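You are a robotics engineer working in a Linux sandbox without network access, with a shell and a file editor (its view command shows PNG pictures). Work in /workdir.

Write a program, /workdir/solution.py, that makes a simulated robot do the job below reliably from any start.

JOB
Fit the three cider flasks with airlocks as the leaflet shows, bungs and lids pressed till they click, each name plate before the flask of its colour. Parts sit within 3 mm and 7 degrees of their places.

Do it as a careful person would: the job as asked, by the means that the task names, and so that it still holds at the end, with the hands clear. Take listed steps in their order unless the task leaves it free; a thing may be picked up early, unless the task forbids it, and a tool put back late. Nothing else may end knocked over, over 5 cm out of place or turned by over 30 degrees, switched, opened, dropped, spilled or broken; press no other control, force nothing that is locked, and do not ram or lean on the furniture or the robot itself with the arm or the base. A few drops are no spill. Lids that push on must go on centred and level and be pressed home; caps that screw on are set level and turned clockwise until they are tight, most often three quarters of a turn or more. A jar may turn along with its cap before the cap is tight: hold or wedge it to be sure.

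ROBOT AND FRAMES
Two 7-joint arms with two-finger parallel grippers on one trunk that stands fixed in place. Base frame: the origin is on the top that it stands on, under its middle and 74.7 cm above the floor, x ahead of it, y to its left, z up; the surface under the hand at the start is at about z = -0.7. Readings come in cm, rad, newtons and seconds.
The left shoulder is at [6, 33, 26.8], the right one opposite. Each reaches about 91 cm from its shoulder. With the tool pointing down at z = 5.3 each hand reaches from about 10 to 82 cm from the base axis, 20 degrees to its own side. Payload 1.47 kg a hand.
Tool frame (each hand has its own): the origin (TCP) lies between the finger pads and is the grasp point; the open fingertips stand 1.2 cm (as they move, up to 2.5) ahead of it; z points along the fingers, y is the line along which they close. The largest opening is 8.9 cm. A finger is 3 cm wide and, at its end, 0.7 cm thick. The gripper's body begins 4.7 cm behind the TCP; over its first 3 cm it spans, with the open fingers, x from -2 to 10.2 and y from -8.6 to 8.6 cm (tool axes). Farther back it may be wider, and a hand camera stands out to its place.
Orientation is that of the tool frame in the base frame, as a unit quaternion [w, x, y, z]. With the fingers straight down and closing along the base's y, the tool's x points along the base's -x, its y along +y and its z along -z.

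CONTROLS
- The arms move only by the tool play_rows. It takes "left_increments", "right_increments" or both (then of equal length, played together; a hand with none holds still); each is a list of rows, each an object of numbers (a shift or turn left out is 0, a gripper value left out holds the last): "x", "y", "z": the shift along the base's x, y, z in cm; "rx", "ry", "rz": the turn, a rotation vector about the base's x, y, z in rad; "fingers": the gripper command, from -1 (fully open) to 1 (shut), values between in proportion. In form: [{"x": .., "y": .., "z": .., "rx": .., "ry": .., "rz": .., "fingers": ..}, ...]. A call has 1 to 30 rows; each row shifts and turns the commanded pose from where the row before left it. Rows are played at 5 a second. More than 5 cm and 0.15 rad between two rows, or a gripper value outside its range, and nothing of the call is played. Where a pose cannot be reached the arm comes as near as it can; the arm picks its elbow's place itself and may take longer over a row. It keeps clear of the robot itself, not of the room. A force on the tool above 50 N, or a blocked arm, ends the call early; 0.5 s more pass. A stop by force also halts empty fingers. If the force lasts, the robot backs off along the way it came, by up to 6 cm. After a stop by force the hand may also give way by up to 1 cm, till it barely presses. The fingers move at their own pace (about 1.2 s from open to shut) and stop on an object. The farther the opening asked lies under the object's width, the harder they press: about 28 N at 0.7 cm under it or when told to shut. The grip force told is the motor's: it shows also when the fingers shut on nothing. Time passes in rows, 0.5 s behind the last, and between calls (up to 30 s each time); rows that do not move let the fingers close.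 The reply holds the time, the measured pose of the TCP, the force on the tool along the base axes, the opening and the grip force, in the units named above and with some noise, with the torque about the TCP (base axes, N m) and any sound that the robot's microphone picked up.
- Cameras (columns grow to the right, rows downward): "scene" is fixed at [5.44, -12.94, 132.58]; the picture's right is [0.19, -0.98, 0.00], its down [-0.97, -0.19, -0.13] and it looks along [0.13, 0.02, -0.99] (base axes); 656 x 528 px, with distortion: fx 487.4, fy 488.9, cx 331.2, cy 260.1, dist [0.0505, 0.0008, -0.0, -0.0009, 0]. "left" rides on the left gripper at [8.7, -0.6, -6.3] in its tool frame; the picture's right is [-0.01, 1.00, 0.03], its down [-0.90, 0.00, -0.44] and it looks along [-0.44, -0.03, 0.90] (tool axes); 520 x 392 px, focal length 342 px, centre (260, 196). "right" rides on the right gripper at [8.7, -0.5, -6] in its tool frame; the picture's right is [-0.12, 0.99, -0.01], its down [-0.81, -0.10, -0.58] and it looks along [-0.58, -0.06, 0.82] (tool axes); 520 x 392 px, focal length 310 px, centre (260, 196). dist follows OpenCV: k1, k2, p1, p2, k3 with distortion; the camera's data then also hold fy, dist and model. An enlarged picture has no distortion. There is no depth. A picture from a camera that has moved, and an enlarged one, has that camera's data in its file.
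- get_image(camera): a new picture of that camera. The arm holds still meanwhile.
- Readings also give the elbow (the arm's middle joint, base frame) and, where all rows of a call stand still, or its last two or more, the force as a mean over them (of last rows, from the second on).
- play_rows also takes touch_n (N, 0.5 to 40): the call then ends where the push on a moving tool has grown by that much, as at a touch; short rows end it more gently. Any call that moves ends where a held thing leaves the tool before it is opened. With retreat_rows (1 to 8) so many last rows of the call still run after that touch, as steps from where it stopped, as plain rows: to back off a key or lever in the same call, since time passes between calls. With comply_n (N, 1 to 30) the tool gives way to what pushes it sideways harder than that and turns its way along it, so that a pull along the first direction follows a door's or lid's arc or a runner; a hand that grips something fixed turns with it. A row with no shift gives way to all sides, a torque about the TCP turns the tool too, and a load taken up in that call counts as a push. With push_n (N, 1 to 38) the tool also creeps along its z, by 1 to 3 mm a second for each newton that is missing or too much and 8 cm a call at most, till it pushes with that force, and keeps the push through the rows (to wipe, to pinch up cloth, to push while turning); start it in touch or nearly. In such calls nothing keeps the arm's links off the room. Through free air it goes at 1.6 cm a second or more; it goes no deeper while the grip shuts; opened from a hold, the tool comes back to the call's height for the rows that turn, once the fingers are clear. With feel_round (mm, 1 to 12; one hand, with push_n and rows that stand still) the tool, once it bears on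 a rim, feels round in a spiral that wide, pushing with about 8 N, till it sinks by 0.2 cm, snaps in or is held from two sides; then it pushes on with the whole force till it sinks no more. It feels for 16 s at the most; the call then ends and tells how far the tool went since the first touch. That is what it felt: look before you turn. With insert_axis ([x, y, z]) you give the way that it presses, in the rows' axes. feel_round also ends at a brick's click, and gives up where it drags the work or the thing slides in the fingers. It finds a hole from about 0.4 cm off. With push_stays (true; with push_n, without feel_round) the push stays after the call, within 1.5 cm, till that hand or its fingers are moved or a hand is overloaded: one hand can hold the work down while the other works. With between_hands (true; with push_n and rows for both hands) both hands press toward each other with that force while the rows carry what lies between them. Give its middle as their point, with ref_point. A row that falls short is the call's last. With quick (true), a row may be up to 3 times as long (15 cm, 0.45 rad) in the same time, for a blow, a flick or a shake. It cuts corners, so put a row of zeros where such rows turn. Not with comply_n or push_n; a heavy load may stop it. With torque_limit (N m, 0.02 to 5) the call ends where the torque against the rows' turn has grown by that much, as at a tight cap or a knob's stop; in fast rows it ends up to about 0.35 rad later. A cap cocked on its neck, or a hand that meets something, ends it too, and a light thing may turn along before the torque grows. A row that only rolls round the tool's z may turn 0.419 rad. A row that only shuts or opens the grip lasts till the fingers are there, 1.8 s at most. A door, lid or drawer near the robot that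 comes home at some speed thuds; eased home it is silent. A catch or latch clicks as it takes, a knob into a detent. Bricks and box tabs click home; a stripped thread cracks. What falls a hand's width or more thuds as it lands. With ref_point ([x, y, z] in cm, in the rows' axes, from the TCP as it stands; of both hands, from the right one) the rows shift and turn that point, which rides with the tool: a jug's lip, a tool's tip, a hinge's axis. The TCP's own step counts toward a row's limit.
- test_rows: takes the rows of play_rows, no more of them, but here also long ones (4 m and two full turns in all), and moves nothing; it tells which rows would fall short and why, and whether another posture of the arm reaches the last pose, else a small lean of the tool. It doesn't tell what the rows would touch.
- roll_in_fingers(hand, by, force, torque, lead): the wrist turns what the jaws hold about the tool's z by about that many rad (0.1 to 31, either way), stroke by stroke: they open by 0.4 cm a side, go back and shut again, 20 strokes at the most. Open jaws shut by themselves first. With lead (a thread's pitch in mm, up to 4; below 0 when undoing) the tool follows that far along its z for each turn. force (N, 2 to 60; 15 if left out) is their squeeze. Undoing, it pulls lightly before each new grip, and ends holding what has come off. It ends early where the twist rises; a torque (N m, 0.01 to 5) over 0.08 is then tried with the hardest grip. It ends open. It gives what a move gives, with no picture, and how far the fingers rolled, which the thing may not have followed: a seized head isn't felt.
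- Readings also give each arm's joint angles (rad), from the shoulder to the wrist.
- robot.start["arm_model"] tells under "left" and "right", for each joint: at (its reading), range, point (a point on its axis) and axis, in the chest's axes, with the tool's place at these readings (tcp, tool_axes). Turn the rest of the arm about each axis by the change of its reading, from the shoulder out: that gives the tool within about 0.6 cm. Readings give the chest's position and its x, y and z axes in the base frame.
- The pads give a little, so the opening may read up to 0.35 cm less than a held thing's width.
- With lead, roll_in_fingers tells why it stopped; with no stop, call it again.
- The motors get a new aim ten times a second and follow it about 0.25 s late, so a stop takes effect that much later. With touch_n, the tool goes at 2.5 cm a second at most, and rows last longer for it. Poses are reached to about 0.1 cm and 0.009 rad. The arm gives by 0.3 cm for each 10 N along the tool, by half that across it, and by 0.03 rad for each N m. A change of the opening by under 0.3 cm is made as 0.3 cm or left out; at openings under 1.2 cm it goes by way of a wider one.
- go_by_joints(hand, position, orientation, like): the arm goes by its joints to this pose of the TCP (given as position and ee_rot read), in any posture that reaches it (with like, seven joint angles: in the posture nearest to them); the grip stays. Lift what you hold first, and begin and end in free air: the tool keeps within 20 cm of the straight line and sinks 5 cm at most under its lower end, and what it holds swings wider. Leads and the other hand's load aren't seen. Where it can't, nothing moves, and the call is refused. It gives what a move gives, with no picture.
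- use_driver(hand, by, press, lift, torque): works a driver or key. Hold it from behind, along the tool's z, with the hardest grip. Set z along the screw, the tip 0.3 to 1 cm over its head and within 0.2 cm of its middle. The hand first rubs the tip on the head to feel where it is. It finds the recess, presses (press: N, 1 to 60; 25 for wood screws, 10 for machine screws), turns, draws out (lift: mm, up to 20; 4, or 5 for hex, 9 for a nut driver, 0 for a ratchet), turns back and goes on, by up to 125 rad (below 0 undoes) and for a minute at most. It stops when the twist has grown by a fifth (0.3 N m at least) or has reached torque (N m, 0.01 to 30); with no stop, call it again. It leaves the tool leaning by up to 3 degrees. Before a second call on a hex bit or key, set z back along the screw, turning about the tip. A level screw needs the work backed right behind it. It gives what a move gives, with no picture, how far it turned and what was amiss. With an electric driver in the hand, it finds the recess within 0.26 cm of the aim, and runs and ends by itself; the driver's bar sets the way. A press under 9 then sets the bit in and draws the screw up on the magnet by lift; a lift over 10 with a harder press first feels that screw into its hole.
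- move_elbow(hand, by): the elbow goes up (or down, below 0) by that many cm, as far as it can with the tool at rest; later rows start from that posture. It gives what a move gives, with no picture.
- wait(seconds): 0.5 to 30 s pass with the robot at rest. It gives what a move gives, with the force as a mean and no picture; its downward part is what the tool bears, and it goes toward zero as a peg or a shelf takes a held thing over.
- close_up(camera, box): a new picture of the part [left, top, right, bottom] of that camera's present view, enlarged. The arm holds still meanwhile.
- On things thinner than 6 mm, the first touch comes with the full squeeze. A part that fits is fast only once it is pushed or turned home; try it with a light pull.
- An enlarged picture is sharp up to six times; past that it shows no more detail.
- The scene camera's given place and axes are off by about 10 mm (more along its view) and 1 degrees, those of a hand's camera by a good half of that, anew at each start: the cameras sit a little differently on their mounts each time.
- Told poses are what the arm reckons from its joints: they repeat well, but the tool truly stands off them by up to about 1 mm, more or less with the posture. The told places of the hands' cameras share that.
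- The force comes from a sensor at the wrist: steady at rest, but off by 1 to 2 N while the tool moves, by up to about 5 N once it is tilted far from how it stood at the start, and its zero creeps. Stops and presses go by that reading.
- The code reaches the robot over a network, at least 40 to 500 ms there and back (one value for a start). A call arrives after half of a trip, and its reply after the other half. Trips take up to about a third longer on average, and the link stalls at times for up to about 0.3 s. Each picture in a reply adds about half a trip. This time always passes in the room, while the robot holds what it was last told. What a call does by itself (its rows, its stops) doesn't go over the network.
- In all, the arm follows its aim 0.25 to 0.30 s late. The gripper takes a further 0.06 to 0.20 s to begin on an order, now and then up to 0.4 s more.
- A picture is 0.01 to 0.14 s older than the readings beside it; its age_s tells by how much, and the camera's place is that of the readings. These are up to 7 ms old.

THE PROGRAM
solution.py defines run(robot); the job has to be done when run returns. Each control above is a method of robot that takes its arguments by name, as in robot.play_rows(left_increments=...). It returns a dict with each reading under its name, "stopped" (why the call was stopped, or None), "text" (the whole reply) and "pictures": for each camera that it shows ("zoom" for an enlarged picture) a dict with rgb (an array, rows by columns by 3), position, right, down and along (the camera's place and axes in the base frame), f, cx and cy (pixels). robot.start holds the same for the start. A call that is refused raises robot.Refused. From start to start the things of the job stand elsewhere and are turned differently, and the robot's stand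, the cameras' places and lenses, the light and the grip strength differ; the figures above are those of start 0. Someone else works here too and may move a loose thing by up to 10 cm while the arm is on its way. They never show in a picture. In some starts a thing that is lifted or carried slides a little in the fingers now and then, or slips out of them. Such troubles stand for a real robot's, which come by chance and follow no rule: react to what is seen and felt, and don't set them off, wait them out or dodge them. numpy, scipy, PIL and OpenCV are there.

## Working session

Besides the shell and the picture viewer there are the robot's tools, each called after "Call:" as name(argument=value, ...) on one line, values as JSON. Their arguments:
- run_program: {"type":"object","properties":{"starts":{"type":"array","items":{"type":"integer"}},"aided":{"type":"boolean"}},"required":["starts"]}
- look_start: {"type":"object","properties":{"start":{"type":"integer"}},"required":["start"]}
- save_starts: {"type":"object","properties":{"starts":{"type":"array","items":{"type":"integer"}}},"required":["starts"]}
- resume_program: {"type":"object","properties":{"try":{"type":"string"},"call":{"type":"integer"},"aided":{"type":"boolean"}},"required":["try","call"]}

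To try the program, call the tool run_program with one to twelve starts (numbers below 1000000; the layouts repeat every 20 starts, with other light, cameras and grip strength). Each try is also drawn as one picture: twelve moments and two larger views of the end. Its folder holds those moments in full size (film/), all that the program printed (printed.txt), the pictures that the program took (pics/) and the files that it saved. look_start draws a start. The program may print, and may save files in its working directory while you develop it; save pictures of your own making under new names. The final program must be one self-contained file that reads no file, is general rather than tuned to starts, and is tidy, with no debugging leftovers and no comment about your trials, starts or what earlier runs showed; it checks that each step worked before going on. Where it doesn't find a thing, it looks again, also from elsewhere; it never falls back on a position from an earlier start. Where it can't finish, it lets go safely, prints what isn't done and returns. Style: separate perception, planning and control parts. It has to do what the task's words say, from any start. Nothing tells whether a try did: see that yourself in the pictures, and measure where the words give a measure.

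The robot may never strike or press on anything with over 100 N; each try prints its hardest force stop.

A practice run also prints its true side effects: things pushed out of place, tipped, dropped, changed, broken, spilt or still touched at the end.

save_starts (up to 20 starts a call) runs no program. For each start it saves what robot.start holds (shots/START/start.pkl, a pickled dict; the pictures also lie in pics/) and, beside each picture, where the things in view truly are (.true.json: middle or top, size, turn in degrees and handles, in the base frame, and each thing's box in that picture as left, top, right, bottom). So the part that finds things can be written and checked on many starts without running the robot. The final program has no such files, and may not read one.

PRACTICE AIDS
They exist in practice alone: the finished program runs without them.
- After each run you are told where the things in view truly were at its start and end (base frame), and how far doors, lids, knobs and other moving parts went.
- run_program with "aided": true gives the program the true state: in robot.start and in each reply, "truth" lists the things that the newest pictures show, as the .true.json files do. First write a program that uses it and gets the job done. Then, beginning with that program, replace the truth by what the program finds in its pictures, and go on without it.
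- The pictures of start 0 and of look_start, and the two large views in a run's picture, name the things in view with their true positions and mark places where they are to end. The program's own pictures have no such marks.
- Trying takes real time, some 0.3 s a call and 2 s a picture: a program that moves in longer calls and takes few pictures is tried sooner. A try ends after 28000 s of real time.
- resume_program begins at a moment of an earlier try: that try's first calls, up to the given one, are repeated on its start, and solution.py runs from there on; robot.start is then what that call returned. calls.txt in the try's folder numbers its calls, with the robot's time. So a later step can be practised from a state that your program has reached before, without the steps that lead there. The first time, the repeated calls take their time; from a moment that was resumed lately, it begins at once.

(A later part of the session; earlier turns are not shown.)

```bash
cd /workdir && cat src/15_robot.py src/20_perception.py
```

```text
# ======================================================================================
# Models: the robot
# ======================================================================================

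FULL_OPENING = 8.88
PAD_WIDTH = 3.1


def beads(start, end, radius, count):
    """A row of spheres, each a centre and a radius."""
    return np.column_stack([np.linspace(start, end, count), np.full(count, radius)])


# The links of the right arm, pointing straight up, from its shoulder; each with the joint before it.
# The left arm is its mirror image.
LINKS = (
    (0, beads((0, 0, -8), (0, 0, 0), 5.2, 3)),
    (0, beads((0, 3.5, -3.5), (0, 3.5, -3.5), 5.0, 1)),
    (1, beads((0, 6.5, 0), (0, 7.5, 9), 5.0, 3)),
    (1, beads((0, 4.5, 12), (0, 0, 18), 5.0, 3)),
    (2, beads((0.5, 0, 23), (5.25, 1, 29.3), 4.9, 3)),
    (3, beads((5.25, -3, 29.3), (5.25, -7, 29.3), 4.9, 2)),
    (3, beads((1, -7, 32), (-2.5, -2, 41), 4.9, 3)),
    (4, beads((-2.5, 0, 45), (-2.5, 0, 49), 4.5, 2)),
    (4, beads((-2.5, -4, 54), (-2.5, -6, 63.5), 4.0, 3)),
    (5, beads((-2.5, -2, 63.5), (-2.5, 1, 63.5), 4.4, 2)),
    (5, beads((-10.1, 0, 62), (-10.1, 0, 71), 4.4, 4)),
)
MAST = np.vstack([beads((-2, 0, 14), (-14, 0, 72), 3.0, 16), beads((-14, 0, 80), (-14, 0, 80), 8.5, 1)])
MAST_FOOT = Shape("foot of the mast", [drum(11.2, (-1, 4.0)), drum(9.0, (4.0, 9.0)),
                                       box((-16.0, 7.5), around(0, 5.6), (8.2, 11.4))])
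ARM_FOOT = Shape("foot of an arm", [box((-9.6, 8.3), around(0, 13.4), (-1, 0)), drum(12.6, (0, 1.6)),
                                    drum(9.8, (1.6, 17.0)), box((-11.0, 0), around(0, 5.0), (0, 8.0))])


def finger_swing(opening):
    """The angle of the parallel links that carry a finger."""
    return np.arcsin((opening / 2 - 0.9) / 5.5)


def fingertip(opening):
    """How far the fingertips stand ahead of the TCP."""
    return 5.5 * np.cos(finger_swing(opening)) - 3.0


def finger_shape(opening):
    """The two fingers in the tool frame."""
    half, tip = opening / 2, fingertip(opening)
    solids = []
    for side in (-1, 1):
        solids.append(box(around(0, PAD_WIDTH), (side * half, side * (half + 0.7)), (tip - 4.6, tip)))
        solids.append(box(around(0, 1.8), (side * (half + 0.1), side * (half + 1.35)), (tip - 5.4, tip - 0.9)))
    return Shape("fingers", solids)


def hand_spheres(opening, mount):
    """Spheres that cover the gripper and its camera, in the tool frame."""
    half, tip, swing = opening / 2, fingertip(opening), finger_swing(opening) + 0.5
    knuckle = np.array([0, 3.5 + 4.7 * np.sin(swing), 4.7 * np.cos(swing) - 9.1])
    side = np.vstack(
        [beads((x, half + 0.35, tip - 0.35), (x, half + 0.35, tip - 4.2), 0.37, 5) for x in (-1.2, 1.2)]
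        + [beads((0, half + 0.35, tip - 0.35), (0, half + 0.35, tip - 0.35), 0.37, 1),
           beads((0, half + 0.7, tip - 1.5), (0, half + 0.7, tip - 3.5), 0.7, 3),
           beads((0, half + 1.1, tip - 4.6), (0, half + 2.6, tip - 6.1), 0.9, 2),
           beads(knuckle, (0, 3.5, -9.1), 0.8, 4),
           beads((0, 2.6, -7.2), (0, 2.6, -9.5), 2.6, 2)])
    lens = carried(mount, (0, 0, -2.3))
    return np.vstack([side, side * (1, -1, 1, 1),
                      beads((0, 0, -7.0), (0, 0, -7.0), 2.5, 1),
                      beads((0, 0, -11.5), (0, 0, -17), 4.2, 3),
                      beads((-3.7, 0, -9.5), (-3.7, 0, -10.3), 2.1, 2),
                      beads(lens, lens, 2.5, 1),
                      beads((4.5, 0, -11.7), (7.5, 0, -9.8), 0.9, 3)])


def carried_spheres(pose, spheres):
    centres = carried(pose, spheres[:, :3])
    return np.concatenate([centres, np.broadcast_to(spheres[:, 3:], centres.shape[:-1] + (1,))], axis=-1)


def camera_pose(picture):
    return from_axes([picture["right"], picture["down"], picture["along"]], picture["position"])


class Arm:
    """The kinematics of an arm, its camera's mount and its latest readings."""

    def __init__(self, side, start):
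        self.side = side
        self.read(start)
        model, chest = start["arm_model"][side], np.array(start["chest position"])
        self.lowest, self.highest = np.transpose(model["range"])
        undone, axes, pivots = np.eye(4), [], []
        for point, axis, angle in zip(model["point"], model["axis"], model["at"]):
            pivots.append(carried(undone, chest + point))
            axes.append(unit(undone[:3, :3] @ axis))
            undone = shifted(pivots[-1]) @ turned(axes[-1], -angle) @ shifted(-pivots[-1]) @ undone
        self.axes, self.pivots, self.shoulder = np.array(axes), np.array(pivots), pivots[0]
        self.senses = np.sign(self.axes.sum(axis=1))
        self.upright_tool = undone @ from_axes(model["tool_axes"], chest + model["tcp"])
        self.twists = np.zeros((7, 4, 4))
        self.twists[:, :3, :3] = np.cross(np.eye(3), self.axes[:, None])
        self.twists[:, :3, 3] = np.cross(self.pivots, self.axes)
        self.mount = inverse(self.tool) @ camera_pose(start["pictures"][side])
        self.mount_error = np.eye(4)
        self.parking = self.posture
        self.shunned = []  # postures that the arm has failed to take

    def read(self, reply):
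        w, x, y, z = reply[f"{self.side}_ee_rot"]
        turn = Rotation.from_quat([x, y, z, w]).as_rotvec()
        self.tool = shifted(reply[f"{self.side}_position"]) @ turned(turn)
        self.posture = np.array(reply[f"{self.side}_joint angles"])
        self.opening = float(np.clip(reply[f"{self.side}_gripper_width"], 0, FULL_OPENING))
        self.force = np.array(reply[f"{self.side}_force"])

    def frames(self, postures):
        """How each link is displaced from where it is when the arm points straight up."""
        angles = np.asarray(postures)[..., None, None]
        frames = np.eye(4) + np.sin(angles) * self.twists + (1 - np.cos(angles)) * (self.twists @ self.twists)
        for joint in range(1, 7):
            frames[..., joint, :, :] = frames[..., joint - 1, :, :] @ frames[..., joint, :, :]
        return frames

    def tool_at(self, postures):
        return self.frames(postures)[..., 6, :, :] @ self.upright_tool

    def link_spheres(self, postures):
        frames = self.frames(postures) @ shifted(self.shoulder)
        mirror = (1, self.senses[0], 1, 1)
        return np.concatenate([carried_spheres(frames[..., joint, :, :], row * mirror) for joint, row in LINKS], -2)

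    def spheres(self, posture):
        hand = carried_spheres(self.tool_at(posture), hand_spheres(self.opening, self.mount))
        return np.vstack([self.link_spheres(posture), hand])

    def slack(self, postures):
        """How far the joint nearest to the end of its range is from it."""
        return np.minimum(postures - self.lowest, self.highest - postures).min(axis=-1)

    def follow(self, posture, poses):
        """The postures of least joint motion along tool poses, or None if one is out of reach."""
        postures = []
        for pose in poses:
            for _ in range(8):
                frames = self.frames(posture)
                tool = frames[6] @ self.upright_tool
                shift, turn = difference(tool, pose)
                error = np.concatenate([shift / 30, turn])
                if length(error) < 2e-3:
                    break
                axes = np.einsum("jab,jb->ja", frames[:, :3, :3], self.axes)
                pivots = np.einsum("jab,jb->ja", frames[:, :3, :3], self.pivots) + frames[:, :3, 3]
                rates = np.hstack([np.cross(axes, tool[:3, 3] - pivots) / 30, axes])
                step = rates @ np.linalg.solve(rates.T @ rates + 1e-3 * np.eye(6), error)
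                posture = posture + step / max(1.0, np.abs(step).max() / 0.15)
            else:
                return None
            postures.append(posture)
        return np.array(postures)

    def solve(self, poses, swivels=24):
        """Postures that reach tool poses, each with the index of its pose.

        The last joint is sampled; the other six then follow in closed form.
        """
        upper, fore = self.pivots[3] - self.shoulder, self.pivots[4] - self.pivots[3]
        hands = np.asarray(poses) @ inverse(self.upright_tool)
        x, y, _ = (carried(inverse(hands), self.shoulder) - self.pivots[6]).T
        index, swivel, wrist_side, shoulder_side = (
            grid.ravel() for grid in np.meshgrid(np.arange(len(hands)), full_circle(swivels), (-1, 1), (-1, 1)))
        q7 = swivel - np.arctan2(y, x)[index]
        wrists = hands[index] @ shifted(self.pivots[6]) @ turned(Z, -q7) @ shifted(-self.pivots[6])
        span = carried(wrists, self.pivots[4]) - self.shoulder
        bend = (length(span) ** 2 - upper @ upper - fore @ fore) / (2 * length(upper) * length(fore))
        q4 = np.arctan2(upper[0], upper[2]) - np.arctan2(fore[0], fore[2]) + np.arccos(np.clip(bend, -1, 1))
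        in_forearm = carried(turned(Y, -q4), upper) + fore
        x, y, z = np.einsum("nba,nb->an", wrists[:, :3, :3], span)
        lean = in_forearm[:, 2] / np.hypot(x, z)
        q6 = wrist_side * np.arccos(np.clip(lean, -1, 1)) - np.arctan2(x, z)
        q5 = np.arctan2(0, in_forearm[:, 0]) - np.arctan2(y, x * np.cos(q6) + z * np.sin(q6))
        rest = wrists @ turned(Y, -q6) @ turned(Z, -q5) @ turned(Y, -q4)
        q1 = np.arctan2(shoulder_side * rest[:, 1, 2], shoulder_side * rest[:, 0, 2])
        q2 = shoulder_side * np.arccos(np.clip(rest[:, 2, 2], -1, 1))
        q3 = np.arctan2(shoulder_side * rest[:, 2, 1], -shoulder_side * rest[:, 2, 0])
        postures = wrapped(np.column_stack([q1, q2, q3, q4, q5, q6, q7]) * self.senses)
        valid = (np.abs(bend) < 1) & (np.abs(lean) < 1) & (self.slack(postures) > 0)
        return postures[valid], index[valid]


# ======================================================================================
# Perception: pictures, and fitting the edges of a model to them
# ======================================================================================

EDGE_CONTRAST = 0.08  # the relative change of colour at which an edge counts half
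EDGE_NOISE = 1.5  # px
MODEL_ERROR = 0.06


def ramp(values, zero, one):
    return np.clip((values - zero) / (one - zero), 0, 1)


def sampled(image, pixels):
    """An image's values at a two-dimensional array of pixel positions."""
    return cv2.remap(image, pixels.astype(np.float32), None, cv2.INTER_LINEAR, borderMode=cv2.BORDER_REPLICATE)


def tints_of(rgb):
    """Redness, yellowness and brightness on a logarithmic scale, along the last axis."""
    red, green, blue = np.moveaxis(np.log(rgb + np.float32(8)), -1, 0)
    return np.stack([red - green, green - blue, (red + green + blue) / 3], axis=-1)


class View:
    """A picture from a hand's camera, with the robot as it stood at that moment."""

    def __init__(self, picture, arm, robot_spheres):
        self.rgb = np.asarray(picture["rgb"], np.float32)
        self.size = self.rgb.shape[1::-1]
        self.focal, self.centre = picture["f"], np.array([picture["cx"], picture["cy"]]) - 0.5
        self.arm, self.told_pose = arm, camera_pose(picture)
        self.tool = self.told_pose @ inverse(arm.mount)
        self.fingers = Thing(finger_shape(arm.opening), self.tool)
        self.robot_distance = np.full(self.rgb.shape[:2], np.inf, np.float32)
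        self.chances = None
        distances = length(robot_spheres[:, :3] - self.eye) - robot_spheres[:, 3]
        for index in np.argsort(-distances):
            *centre, radius = robot_spheres[index]
            self.paint(self.robot_distance, centre + (radius + 1.4) * BALL, distances[index])

    @property
    def pose(self):
        return self.told_pose @ self.arm.mount_error

    @property
    def eye(self):
        return self.pose[:3, 3]

    @property
    def rays(self):
        pixels = np.stack(np.meshgrid(*map(np.arange, self.size)), axis=-1)
        return (pixels - self.centre) / self.focal @ self.pose[:3, :2].T + self.pose[:3, 2]

    def zoom(self, thing):
        """How many pixels a centimetre of a thing spans."""
        return self.focal / length(thing.middle - self.eye)

    def project(self, points):
        pose = self.pose
        local = (points - pose[:3, 3]) @ pose[:3, :3]
        return self.centre + self.focal * local[..., :2] / np.maximum(local[..., 2:], 0.5)

    def paint(self, image, corners, value):
        if ((corners - self.eye) @ self.pose[:3, 2]).max() > 2:
            cv2.fillConvexPoly(image, cv2.convexHull(np.int32(self.project(corners) * 8)), value, shift=3)

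    def silhouette(self, things, grown=0):
        mask = np.zeros(self.rgb.shape[:2], np.uint8)
        for thing in things:
            for solid in thing.shape.solids:
                self.paint(mask, thing.to_world(solid.corners), 1)
        return cv2.dilate(mask, np.ones((2 * grown + 1,) * 2, np.uint8)) > 0

    def uncovered(self, things):
        """The pixels that show neither the robot nor any of the things."""
        return np.isinf(self.robot_distance) & ~self.silhouette([self.fingers], 6) & ~self.silhouette(things, 2)

    def shows(self, points, screens=()):
        """Whether each point is in the picture, and behind neither an arm nor one of the screens."""
        eye, pixels = self.eye, self.project(points)
        shown = np.all((pixels > 3) & (pixels < np.subtract(self.size, 4)), axis=1)
        columns, rows = pixels[shown].round().astype(int).T
        shown[shown] = self.robot_distance[rows, columns] > length(points[shown] - eye)
        rays = unit(points - eye)
        for screen in screens:
            near = shown & (length(np.cross(rays, screen.middle - eye)) < screen.radius + 0.2)
            if near.any():
                shown[near] = ~screen.hides(eye, points[near], 0.1)
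        return shown

    @property
    def tints(self):
        return tints_of(cv2.GaussianBlur(self.rgb, (0, 0), 0.8))

    def seen_from_above(self, image, frame, cells, pitch):
        """An image of this view laid out on a grid in the xy plane of a frame; rows run along y."""
        lens = np.array([[self.focal, 0, self.centre[0]], [0, self.focal, self.centre[1]], [0, 0, 1]])
        to_pixels = lens @ (inverse(self.pose) @ frame)[:3, [0, 1, 3]] * (pitch, pitch, 1)
        return cv2.warpPerspective(np.float32(image), to_pixels, cells, flags=cv2.INTER_LINEAR | cv2.WARP_INVERSE_MAP)


BALL = unit(np.array([step for step in itertools.product((-1, 0, 1), repeat=3) if any(step)], float))


def freedom(shifts=(), turns=(), growth=0.0):
    """The ways in which a thing may be off: rows of shift, turn and growth, each as large as is usual."""
    rows = [[*shift, 0, 0, 0, 0] for shift in shifts] + [[0, 0, 0, *turn, 0] for turn in turns]
    rows = np.array(rows + [[0, 0, 0, 0, 0, 0, growth]])
    return rows[rows.any(axis=1)]


def sliding(shift, turn=0.0, rise=0.0, growth=0.0):
    """The freedom of a thing that stands on something level."""
    return freedom([shift * X, shift * Y, rise * Z], [turn * Z], growth)


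def varied(thing, change):
    middle = thing.middle
    pose = shifted(middle + change[:3]) @ turned(change[3:6]) @ shifted(-middle) @ thing.pose
    return replace(thing, pose=pose, scale=thing.scale * np.exp(change[6]))


class Trace:
    """The edges of a thing that a view shows, and the picture's edges across each of them."""

    def __init__(self, thing, view, screens, reach):
        points, tangents = thing.edges(view.eye, 4 / view.zoom(thing))
        screens = [screen for screen in (*screens, view.fingers) if screen.shape is not thing.shape
                   or length(screen.middle - thing.middle) > 0.5 * thing.radius]
        shown = view.shows(points, screens)
        self.share_shown = shown.sum() / max(len(shown), 1)
        points, tangents = points[shown], tangents[shown]
        pixels = view.project(points)
        along = unit(view.project(points + 0.01 * tangents) - pixels)
        across = along[:, ::-1] * (1, -1)
        rates = np.einsum("nij,nj->ni", view.project(points[:, None] + 0.01 * np.eye(3)) - pixels[:, None], across) / 0.01
        growth = np.einsum("ni,ni->n", points - thing.pose[:3, 3], rates)
        self.thing_rates = np.column_stack([rates, np.cross(points - thing.middle, rates), growth])
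        axes = view.pose[:3, :3]
        self.camera_rates = -np.hstack([rates @ axes, np.cross(points - view.eye, rates) @ axes])
        self.strengths = self.offsets = np.zeros((0, 2 * reach + 1), np.float32)
        if len(points):
            self.find_edges(view.rgb, pixels, along, across, reach)

    def find_edges(self, rgb, pixels, along, across, reach):
        steps = np.arange(-reach - 2, reach + 3)
        lines = pixels[:, None] + steps[:, None] * across[:, None]
        before, on, after = (sampled(rgb, lines + side * along[:, None]) for side in (-1, 0, 1))
        colours = (before + on + after) / 3
        slopes = length(colours[:, 2:] - colours[:, :-2])
        left, middle, right = slopes[:, :-2], slopes[:, 1:-1], slopes[:, 2:]
        peaks = (middle > left) & (middle >= right)
        contrast = np.maximum(middle - length(after - before)[:, 2:-2], 0) / (length(colours[:, 2:-2]) + 40)
        self.strengths = peaks * contrast / (contrast + EDGE_CONTRAST)
        self.offsets = steps[2:-2] + peaks * (right - left) / np.maximum(2 * (2 * middle - left - right), 1e-6)

    def matches(self, width, change=np.zeros(7)):
        """For each sample, the offset and the merit of the best edge within about width px of where a change puts it."""
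        expected = (self.thing_rates @ change)[:, None]
        merits = self.strengths * np.exp(-0.5 * ((self.offsets - expected) / width) ** 2)
        best = np.arange(len(merits)), merits.argmax(axis=1)
        return self.offsets[best], merits[best]


def best_change(thing, views, screens, free, finest):
    """The change of a thing that puts most of its edges on edges of the pictures."""
    zoom = max(view.zoom(thing) for view in views)
    sway = zoom * (length(free[:, :3]) + 0.6 * thing.radius * length(free[:, 3:])).max()
    reach = int(np.clip(3 * sway, 5, 90))
    traces = [Trace(thing, view, screens, reach) for view in views]
    strengths = np.vstack([trace.strengths for trace in traces])
    if len(strengths) < 8:
        return np.zeros(7)
    rates = np.float32(np.vstack([trace.thing_rates for trace in traces]) @ free.T)
    stride = 1 + len(rates) // 300
    strengths, rates = np.pad(strengths[::stride], ((0, 0), (1, 1))), rates[::stride]
    chance, count = np.random.default_rng(0), 20 * len(free) ** 2
    guesses, spread = np.zeros((1, len(free))), 1.3
    for _ in range(5):
        fresh = np.resize(guesses, (count, len(free))) + spread * chance.normal(size=(count, len(free)))
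        guesses, spread = np.vstack([guesses, fresh]), spread * 0.5
        width = max(finest, 0.4 * sway * spread)
        evidence = cv2.dilate(strengths, np.ones((1, 2 * int(0.7 * width) + 1), np.uint8))
        evidence = cv2.GaussianBlur(evidence, (2 * int(2 * width) + 1, 1), 0.7 * width)
        evidence[:, [0, -1]] = 0
        columns = np.clip(np.float32(guesses) @ rates.T + reach + 1.5, 0, 2 * reach + 2).astype(np.int32)
        scores = evidence[np.arange(len(rates)), columns].mean(axis=1) * (1 - 0.01 * length(guesses) ** 2)
        guesses = guesses[np.argsort(-scores)[:count // 16]]
    return guesses[0] @ free


def settle(thing, views, screens, free, widths=(2.5, 1.5, 1.2)):
    """Draws a thing that is nearly right onto the edges of the pictures, by least squares."""
    for width in widths:
        traces = [Trace(thing, view, screens, int(3 * width)) for view in views]
        offsets, merits = np.hstack([trace.matches(width) for trace in traces])
        rates = np.vstack([trace.thing_rates for trace in traces]) @ free.T
        weighted = rates.T * merits / EDGE_NOISE ** 2
        thing = varied(thing, np.linalg.solve(weighted @ rates + np.eye(len(free)), weighted @ offsets) @ free)
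    return thing


def model_blur(thing, views):
    """How many pixels the edges may be off because the model is not exact."""
    return max([1.0] + [view.zoom(thing) * MODEL_ERROR for view in views])


def fit(thing, views, screens, free, blur=1.0):
    """Searches for a thing within its freedom; with more blur, the views may disagree more."""
    blur *= model_blur(thing, views)
    rough = varied(thing, best_change(thing, views, screens, free, blur))
    return settle(rough, views, screens, free, np.multiply((2.5, 1.5, 1.2), blur))


def support(thing, views, screens, blur=1.0):
    """How well the pictures show the thing's edges where it is thought to be, from 0 to 1."""
    width = 1.2 * blur * model_blur(thing, views)
    merits = np.concatenate([Trace(thing, view, screens, int(3 * width)).matches(width)[1] for view in views])
    return merits.sum() / (len(merits) + 10)


def best_fit(guesses, views, screens, free, blur=1.0):
    """The guess that can be fitted to the views best, and its support."""
    def rated(things):
        return max(((thing, support(thing, views, screens, blur)) for thing in things), key=lambda pair: pair[1])

    best, _ = rated([fit(guess, views, screens, free, blur) for guess in guesses])
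    return rated([best, fit(best, views, screens, 0.5 * free, blur)])


def share_shown(thing, views, screens):
    """How many whole sights of a thing the views add up to."""
    return sum(Trace(thing, view, screens, 1).share_shown for view in views)


def calibrate(landmark, views, screens):
    """Corrects the cameras' mounts so that all views agree on a standing landmark, and returns it."""
    arms = list({view.arm: None for view in views})
    usual, free = np.array([0.5, 0.5, 0.5, 0.01, 0.01, 0.01]), sliding(1.2, 0.05, 0.4, 0.04)
    for leeway, width in ((1.2, 3), (0.8, 3), (0.5, 2), (0, 4), (0, 2), (0, 1.5), (0, 1.2)):
        errors = [np.concatenate(difference(np.eye(4), arm.mount_error)) / usual for arm in arms]
        pull = -np.concatenate([*errors, np.zeros(len(free))])
        normal = np.eye(len(pull))
        for view in views:
            loose = sliding(leeway, 0.02 * leeway, leeway)
            change = best_change(landmark, [view], screens, loose, 2.0) if leeway else np.zeros(7)
            trace = Trace(landmark, view, screens, int(3 * width + 40 * leeway))
            offsets, merits = trace.matches(width, change)
            rates = np.hstack([trace.camera_rates * usual, trace.thing_rates @ free.T])
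            columns = np.r_[6 * arms.index(view.arm) + np.arange(6), -len(free):0]
            weighted = rates.T * merits / EDGE_NOISE ** 2
            normal[np.ix_(columns, columns)] += weighted @ rates
            pull[columns] += weighted @ offsets
        steps = np.linalg.solve(normal, pull)
        for arm, step in zip(arms, steps[:-len(free)].reshape(-1, 6) * usual):
            arm.mount_error = arm.mount_error @ shifted(step[:3]) @ turned(step[3:])
        landmark = varied(landmark, steps[-len(free):] @ free)
    return landmark
```

```bash
cd /workdir && cat src/25_finding.py src/27_parts.py src/28_near.py
```

```text
# ======================================================================================
# Perception: finding the things on the table
# ======================================================================================

MAP_CORNER = np.array([-40.0, -120.0, 0.0])
MAP_SIZE = np.array([170, 240])


@dataclass
class World:
    """What is known of the bench and the things on it."""

    rack: Thing = None
    fixtures: list = field(default_factory=list)
    loose: list = field(default_factory=list)
    fitted: dict = field(default_factory=dict)

    @property
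    def table(self):
        return self.rack.pose[2, 3] if self.rack else -0.5

    def over_bench(self, points):
        """Whether each point is over the bench and clear of its borders."""
        return np.all(np.abs(carried(inverse(self.rack.pose), points) - BENCH.middle)[..., :2] < BENCH.solids[0].half[:2] - 3, axis=-1)

    def bench_grid(self, pitch):
        """Points on the bench, clear of its borders."""
        (left, front, _), (right, back, _) = BENCH.corners.min(axis=0) + 4, BENCH.corners.max(axis=0) - 4
        x, y = np.meshgrid(np.arange(left, right + 1, pitch), np.arange(front, back + 1, pitch))
        return carried(self.rack.pose, np.stack([x, y, 0 * x], axis=-1))

    def things(self, but=()):
        known = [self.rack, *self.fixtures, *self.loose, *self.fitted.values()]
        return [thing for thing in known if thing and thing not in but]

    def screens(self):
        """The things that can hide something on the bench."""
        return [thing for thing in self.things() if thing.shape is not WALL]

    def parts(self, *kinds):
        return [thing for thing in self.loose if thing.shape in kinds]

    def missing(self, shape):
        """How many things of a shape have yet to be found."""
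        return (len(FLASK_XS) if shape in AIRLOCK else 1) - sum(thing.shape is shape for thing in self.things())

    def seat(self, kind, flask):
        """A part of a kind as it is to end up at a flask."""
        return replace(self.rack, shape=kind,
                       pose=self.rack.pose @ shifted(self.rack.scale * np.array([FLASK_XS[flask], *kind.seat])))


def mean_of_views(layers, weights):
    """A weighted mean that fades where no view has any weight."""
    return sum(layer * weight for layer, weight in zip(layers, weights)) / (sum(weights) + np.float32(1))


def peaks_of(scores, count, apart):
    """Rows and columns of the highest cells that have no higher one near them."""
    tops = np.argwhere((scores >= cv2.dilate(scores, np.ones((apart, apart), np.uint8))) & (scores > 0))
    return tops[np.argsort(-scores[tuple(tops.T)])[:count]]


def edge_map(views, masks, height):
    """The edges that the views agree on at a height, as the cosine and sine of twice their direction."""
    frame, fine, layers, weights = shifted(MAP_CORNER + (-0.25, -0.25, height)), tuple(2 * MAP_SIZE), [], []
    for view, mask in zip(views, masks):
        plan = view.seen_from_above(cv2.GaussianBlur(view.rgb, (0, 0), 1.0), frame, fine, 0.5)
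        dx, dy = (cv2.Sobel(plan, -1, *order) / (4 * length(plan) + 160)[..., None] for order in ((1, 0), (0, 1)))
        doubled = np.stack([(dy * dy - dx * dx).sum(axis=2), -2 * (dx * dy).sum(axis=2)], axis=-1)
        doubled /= (length(doubled) + (2 * EDGE_CONTRAST) ** 2)[..., None]
        weight = cv2.erode(view.seen_from_above(mask, frame, fine, 0.5), np.ones((5, 5), np.uint8))
        layers.append(cv2.resize(doubled, tuple(MAP_SIZE), interpolation=cv2.INTER_AREA))
        weights.append(cv2.resize(weight, tuple(MAP_SIZE), interpolation=cv2.INTER_AREA)[..., None])
    edges = mean_of_views(layers, weights)
    return cv2.GaussianBlur(edges, (0, 0), 0.9) - cv2.GaussianBlur(edges, (0, 0), 3.0)


def outline_matches(model, views, masks, headings=full_circle(72), count=80):
    """Copies of a thing that stands at the origin, put where its level edges agree best with the views."""
    points, tangents = model.edges(model.middle + (0, -20, 300))
    level = np.abs(tangents[:, 2]) < 0.1
    edges = np.hstack([points, tangents])[level]
    tiers = np.round(edges[:, 2] / 1.2)
    maps = {tier: edge_map(views, masks, edges[tiers == tier, 2].mean()) for tier in np.unique(tiers)}
    half, spins, scores = int(length(points[:, :2]).max()) + 2, turned(Z, headings), []
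    for spin in spins:
        x, y, _, dx, dy, _ = carried_edges(spin, edges).T
        cells = np.round([y, x]).astype(int) + half
        scores.append(np.zeros(MAP_SIZE[::-1], np.float32))
        for (tier, agreed), (channel, wanted) in itertools.product(maps.items(), enumerate([dx * dx - dy * dy, 2 * dx * dy])):
            kernel = np.zeros((2 * half + 1,) * 2, np.float32)
            np.add.at(kernel, tuple(cells), wanted * (tiers == tier))
            scores[-1] += cv2.filter2D(agreed[..., channel], -1, kernel, borderType=cv2.BORDER_CONSTANT)
    best_spins = np.argmax(scores, axis=0)
    return [replace(model, pose=shifted(MAP_CORNER + (column, row, 0)) @ spins[best_spins[row, column]] @ model.pose)
            for row, column in peaks_of(np.max(scores, axis=0), count, 7)]


def find_rack(views, arms, screens):
    """The rack, with the cameras calibrated on it, or None. Its bench is the top that the arms stand on."""
    for arm in arms:
        arm.mount_error = np.eye(4)
    feet = np.array([arm.shoulder * (1, 1, 0) for arm in arms])
    masks = [view.uncovered(screens) for view in views]
    guesses = [guess for guess in outline_matches(resting(RACK, 1.0, np.eye(4), -0.5), views, masks)
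               if Thing(BENCH, guess.pose).distance(feet).max() < 1.5]
    if not guesses:
        return None
    rack, _ = best_fit(guesses[:8], views, screens, sliding(1.2, 0.05, 0.3, 0.04), 2.5)
    rack = calibrate(rack, views, screens)
    return rack if support(rack, views, screens) > 0.5 and share_shown(rack, views, screens) > 0.8 else None


def resting(shape, scale, attitude, table):
    """A thing that lies on the table in an attitude, with its middle over the origin."""
    thing = Thing(shape, attitude, scale)
    return replace(thing, pose=shifted((*-thing.middle[:2], table - thing.corners[:, 2].min())) @ attitude)


# ======================================================================================
# Perception: finding the parts
# ======================================================================================

LEAST_LIKENESS = 0.2
GOOD_LIKENESS = 0.38
SURE_LIKENESS = 0.52


def on_bench(view, world):
    """The pixels that show the bench, or something on it that is not known yet."""
    rays = view.rays
    spots = view.eye + rays * ((world.table + 1 - view.eye[2]) / np.minimum(rays[..., 2:], -0.05))
    inside = world.over_bench(spots)
    return inside & view.uncovered([thing for thing in world.screens() if thing.shape is not BLOCK])


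def colour_chances(view, world):
    """For each kind, the chance that a pixel has its colour and not that of the wood or of anything else."""
    def odds(tint, spread):
        return np.exp(-0.5 * length((tints - np.float32(tint)) / np.float32(spread)) ** 2)

    if view.chances is None:
        tints, bench = view.tints, on_bench(view, world)
        wood = np.median(tints[bench] if bench.mean() > 0.02 else tints.reshape(-1, 3), axis=0)
        against = odds(wood, (0.07, 0.1, 0.45)) + 0.02
        view.chances = {kind: 1 - against / (against + odds(kind.tint + wood * Z, kind.tint_spread)) for kind in KINDS}
    return view.chances


def likeness(part, views, world):
    """How well the views agree with a part's edges and colour, from 0 to 1."""
    if share_shown(part, views, world.things()) < 0.5:
        return 0.0
    inside, beside = [[0.0]], [[0.0]]
    for view in views:
        chances, seen = colour_chances(view, world)[part.shape], view.uncovered([])
        rim = int(view.zoom(part)) + 2
        inside.append(chances[seen & view.silhouette([part])])
        beside.append(chances[seen & view.silhouette([part], rim) & ~view.silhouette([part], 1)])
    colour = np.concatenate(inside).mean() * ramp(np.concatenate(beside).mean(), 1.1, 0.3)
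    return support(part, views, world.things()) * np.sqrt(colour)


def likely_spots(kind, views, masks, world):
    """Places over the bench where the views show a patch of a kind's colour."""
    frame, cells = shifted(MAP_CORNER + (world.table + 0.6 * kind.height) * Z), tuple(2 * MAP_SIZE)
    patches, weights = [], []
    for view, mask in zip(views, masks):
        plan = view.seen_from_above(colour_chances(view, world)[kind] * mask, frame, cells, 0.5)
        patches.append(np.maximum(cv2.GaussianBlur(plan, (0, 0), 3.0) - 1.5 * cv2.blur(plan, (25, 25)), 0))
        weights.append(view.seen_from_above(mask, frame, cells, 0.5))
    scores = mean_of_views(patches, weights) + 0.3 * np.max(patches, axis=0) - 0.04
    return [carried(frame, (column / 2, row / 2, 0)) for row, column in peaks_of(scores, 12, 9)]


def attitudes(kind):
    """The ways in which a part can rest, in groups; the usual ones come first."""
    if kind.is_round:
        return [np.eye(4)], [turned(X, np.pi)], turned(Z, full_circle(10)) @ turned(X, np.pi / 2)
    return turned(Z, full_circle(9) / 2), turned(Z, full_circle(3) / 4) @ turned(X, -np.pi / 2)


def best_views(thing, views, world, share=0.6):
    """The three sharpest views that show a good share of a thing."""
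    views = sorted(views, key=lambda view: -view.zoom(thing))
    showing = (view for view in views
               if view.shows(thing.corners).any() and share_shown(thing, [view], world.things()) > share)
    return list(itertools.islice(showing, 3))


def part_at(kind, spot, views, world):
    """The part of a kind that best explains what the views show near a spot, and its likeness."""
    def put(attitude):
        part = resting(kind, world.rack.scale, attitude, world.table + (0.0 if kind.is_round else 0.3))
        return replace(part, pose=shifted(spot * (1, 1, 0)) @ part.pose)

    views, best, score = best_views(put(np.eye(4)), views, world), None, 0.0
    for group in attitudes(kind) if views else ():
        free = sliding(0.9, 0.2 if len(group) > 1 else 0.0, 0.1 if kind.is_round else 0.3)
        part, _ = best_fit([put(attitude) for attitude in group], views, world.things(), free, 1.0)
        like = likeness(part, views, world)
        if like > 1.3 * score:
            best, score = part, like
        if score > SURE_LIKENESS:
            break
    return best, score


def explained(part, others, views):
    """Whether most of what the views show of a part is accounted for by others."""
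    bodies = [view.silhouette([part]) for view in views]
    shared = sum((body & view.silhouette(others)).sum() for body, view in zip(bodies, views))
    return shared >= 0.45 * np.sum(bodies)


def find_parts(kinds, views, world):
    """The parts of some kinds that the views show besides the known ones, each with its likeness, the surest first."""
    masks = [on_bench(view, world) for view in views]
    found, kept = {}, {}
    for kind in sorted(kinds, key=lambda kind: (not kind.is_round, kind is CUP)):
        for spot in likely_spots(kind, views, masks, world):
            if not any(like > SURE_LIKENESS and length(part.middle - spot) < 2.5 for part, like in found.items()):
                part, like = part_at(kind, spot, views, world)
                if like > LEAST_LIKENESS:
                    found[part] = like
    for part in sorted(found, key=found.get, reverse=True):
        if not explained(part, [*kept, *world.parts(*KINDS)], best_views(part, views, world, 0.4)):
            kept[part] = found[part]
    return kept


def furniture_guesses(shape, views, world):
    """Poses in which the leaflet, the block or the rest might stand."""
    size, screens = world.rack.scale, world.screens()
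    if shape is BLOCK:
        return [Thing(BLOCK, shifted((world.table - plate.pose[2, 3]) * Z) @ plate.pose @ shifted(slot * size * X), size)
                for plate in world.parts(*PLATES) if is_upright(plate) for slot in BLOCK_SLOTS]
    masks = [view.uncovered(screens) for view in views]
    if shape is LEAFLET:
        model = resting(LEAFLET, 1.0, world.rack.pose, world.table)
        guesses = outline_matches(model, views, masks, np.radians(np.arange(-30, 31, 3)))
    else:
        models = [resting(REST, size, turned(X, roll), world.table) for roll in (0, np.pi / 2)]
        guesses = itertools.chain(*zip(*(outline_matches(model, views, masks) for model in models)))
    return [guess for guess in guesses if world.over_bench(0.7 * guess.corners + 0.3 * guess.middle).all()][:10]


def find_furniture(shape, views, world):
    """The best match for the leaflet, the block or the rest, with its likeness; a single sight counts less."""
    found = {}
    for guess in furniture_guesses(shape, views, world):
        if seen := best_views(guess, views, world, 0.3 if shape is LEAFLET else 0.5):
            thing, score = best_fit([guess], seen, world.screens(), sliding(1.2, 0.05, 0.1, 0.04 * (shape is LEAFLET)), 1.5)
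            if all(other.distance(thing.corners).min() > -1 and thing.distance(other.corners).min() > -1 for other in world.screens()):
                found[thing] = score * (0.7 if shape is LEAFLET or len(seen) == 1 else 1.0)
    return dict(sorted(found.items(), key=lambda pair: -pair[1])[:1])


def take_stock(world, views):
    """Adds to the world what the views surely show. Returns the doubtful things, each with its likeness."""
    doubtful = {}
    for shapes in ([LEAFLET], KINDS, [BLOCK], [REST]):
        if wanted := [shape for shape in shapes if world.missing(shape)]:
            found = find_parts(wanted, views, world) if shapes is KINDS else find_furniture(*wanted, views, world)
            for thing, like in found.items():
                if like < GOOD_LIKENESS:
                    doubtful[thing] = like
                elif world.missing(thing.shape):
                    world.loose.append(thing)
    return {thing: like for thing, like in doubtful.items() if world.missing(thing.shape)}


# ======================================================================================
# Perception: close looks
# ======================================================================================


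def find_held(part, view):
    """A part in the fingers, which may have slid or swung from where it was taken, and its support."""
    x, y, z = view.tool[:3, :3].T
    best, score = part, 0.0
    for slide, swing in ((0.2, 0.03), (0.7, 0.2)):
        free = freedom([slide * x, 0.1 * y, slide * z], [0.01 * x, swing * y, 0.01 * z])
        held, agreement = best_fit([part], [view], (), free)
        if agreement > 1.1 * score:
            best, score = held, agreement
    return best, score


def assembly(world):
    """The rack and what has been fitted to it, as one thing."""
    solids, marks = list(RACK.solids), list(RACK.marks)
    for (kind, flask) in world.fitted:
        frame = shifted((FLASK_XS[flask], *kind.seat))
        solids += [replace(solid, frame=frame @ solid.frame, spacing=solid.spacing * (kind is not BELL)) for solid in kind.solids]
        marks += [carried_edges(frame, mark) for mark in kind.marks if kind is not BELL]
    return replace(world.rack, shape=Shape("assembly", solids, marks))


def rack_offset(view, world, screens):
    """The motion that takes the rack from where it is thought to be to where a view shows it."""
    whole = assembly(world)
    return fit(whole, [view], screens, freedom(0.2 * np.eye(3), 0.004 * np.eye(3))).pose @ inverse(whole.pose)
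```

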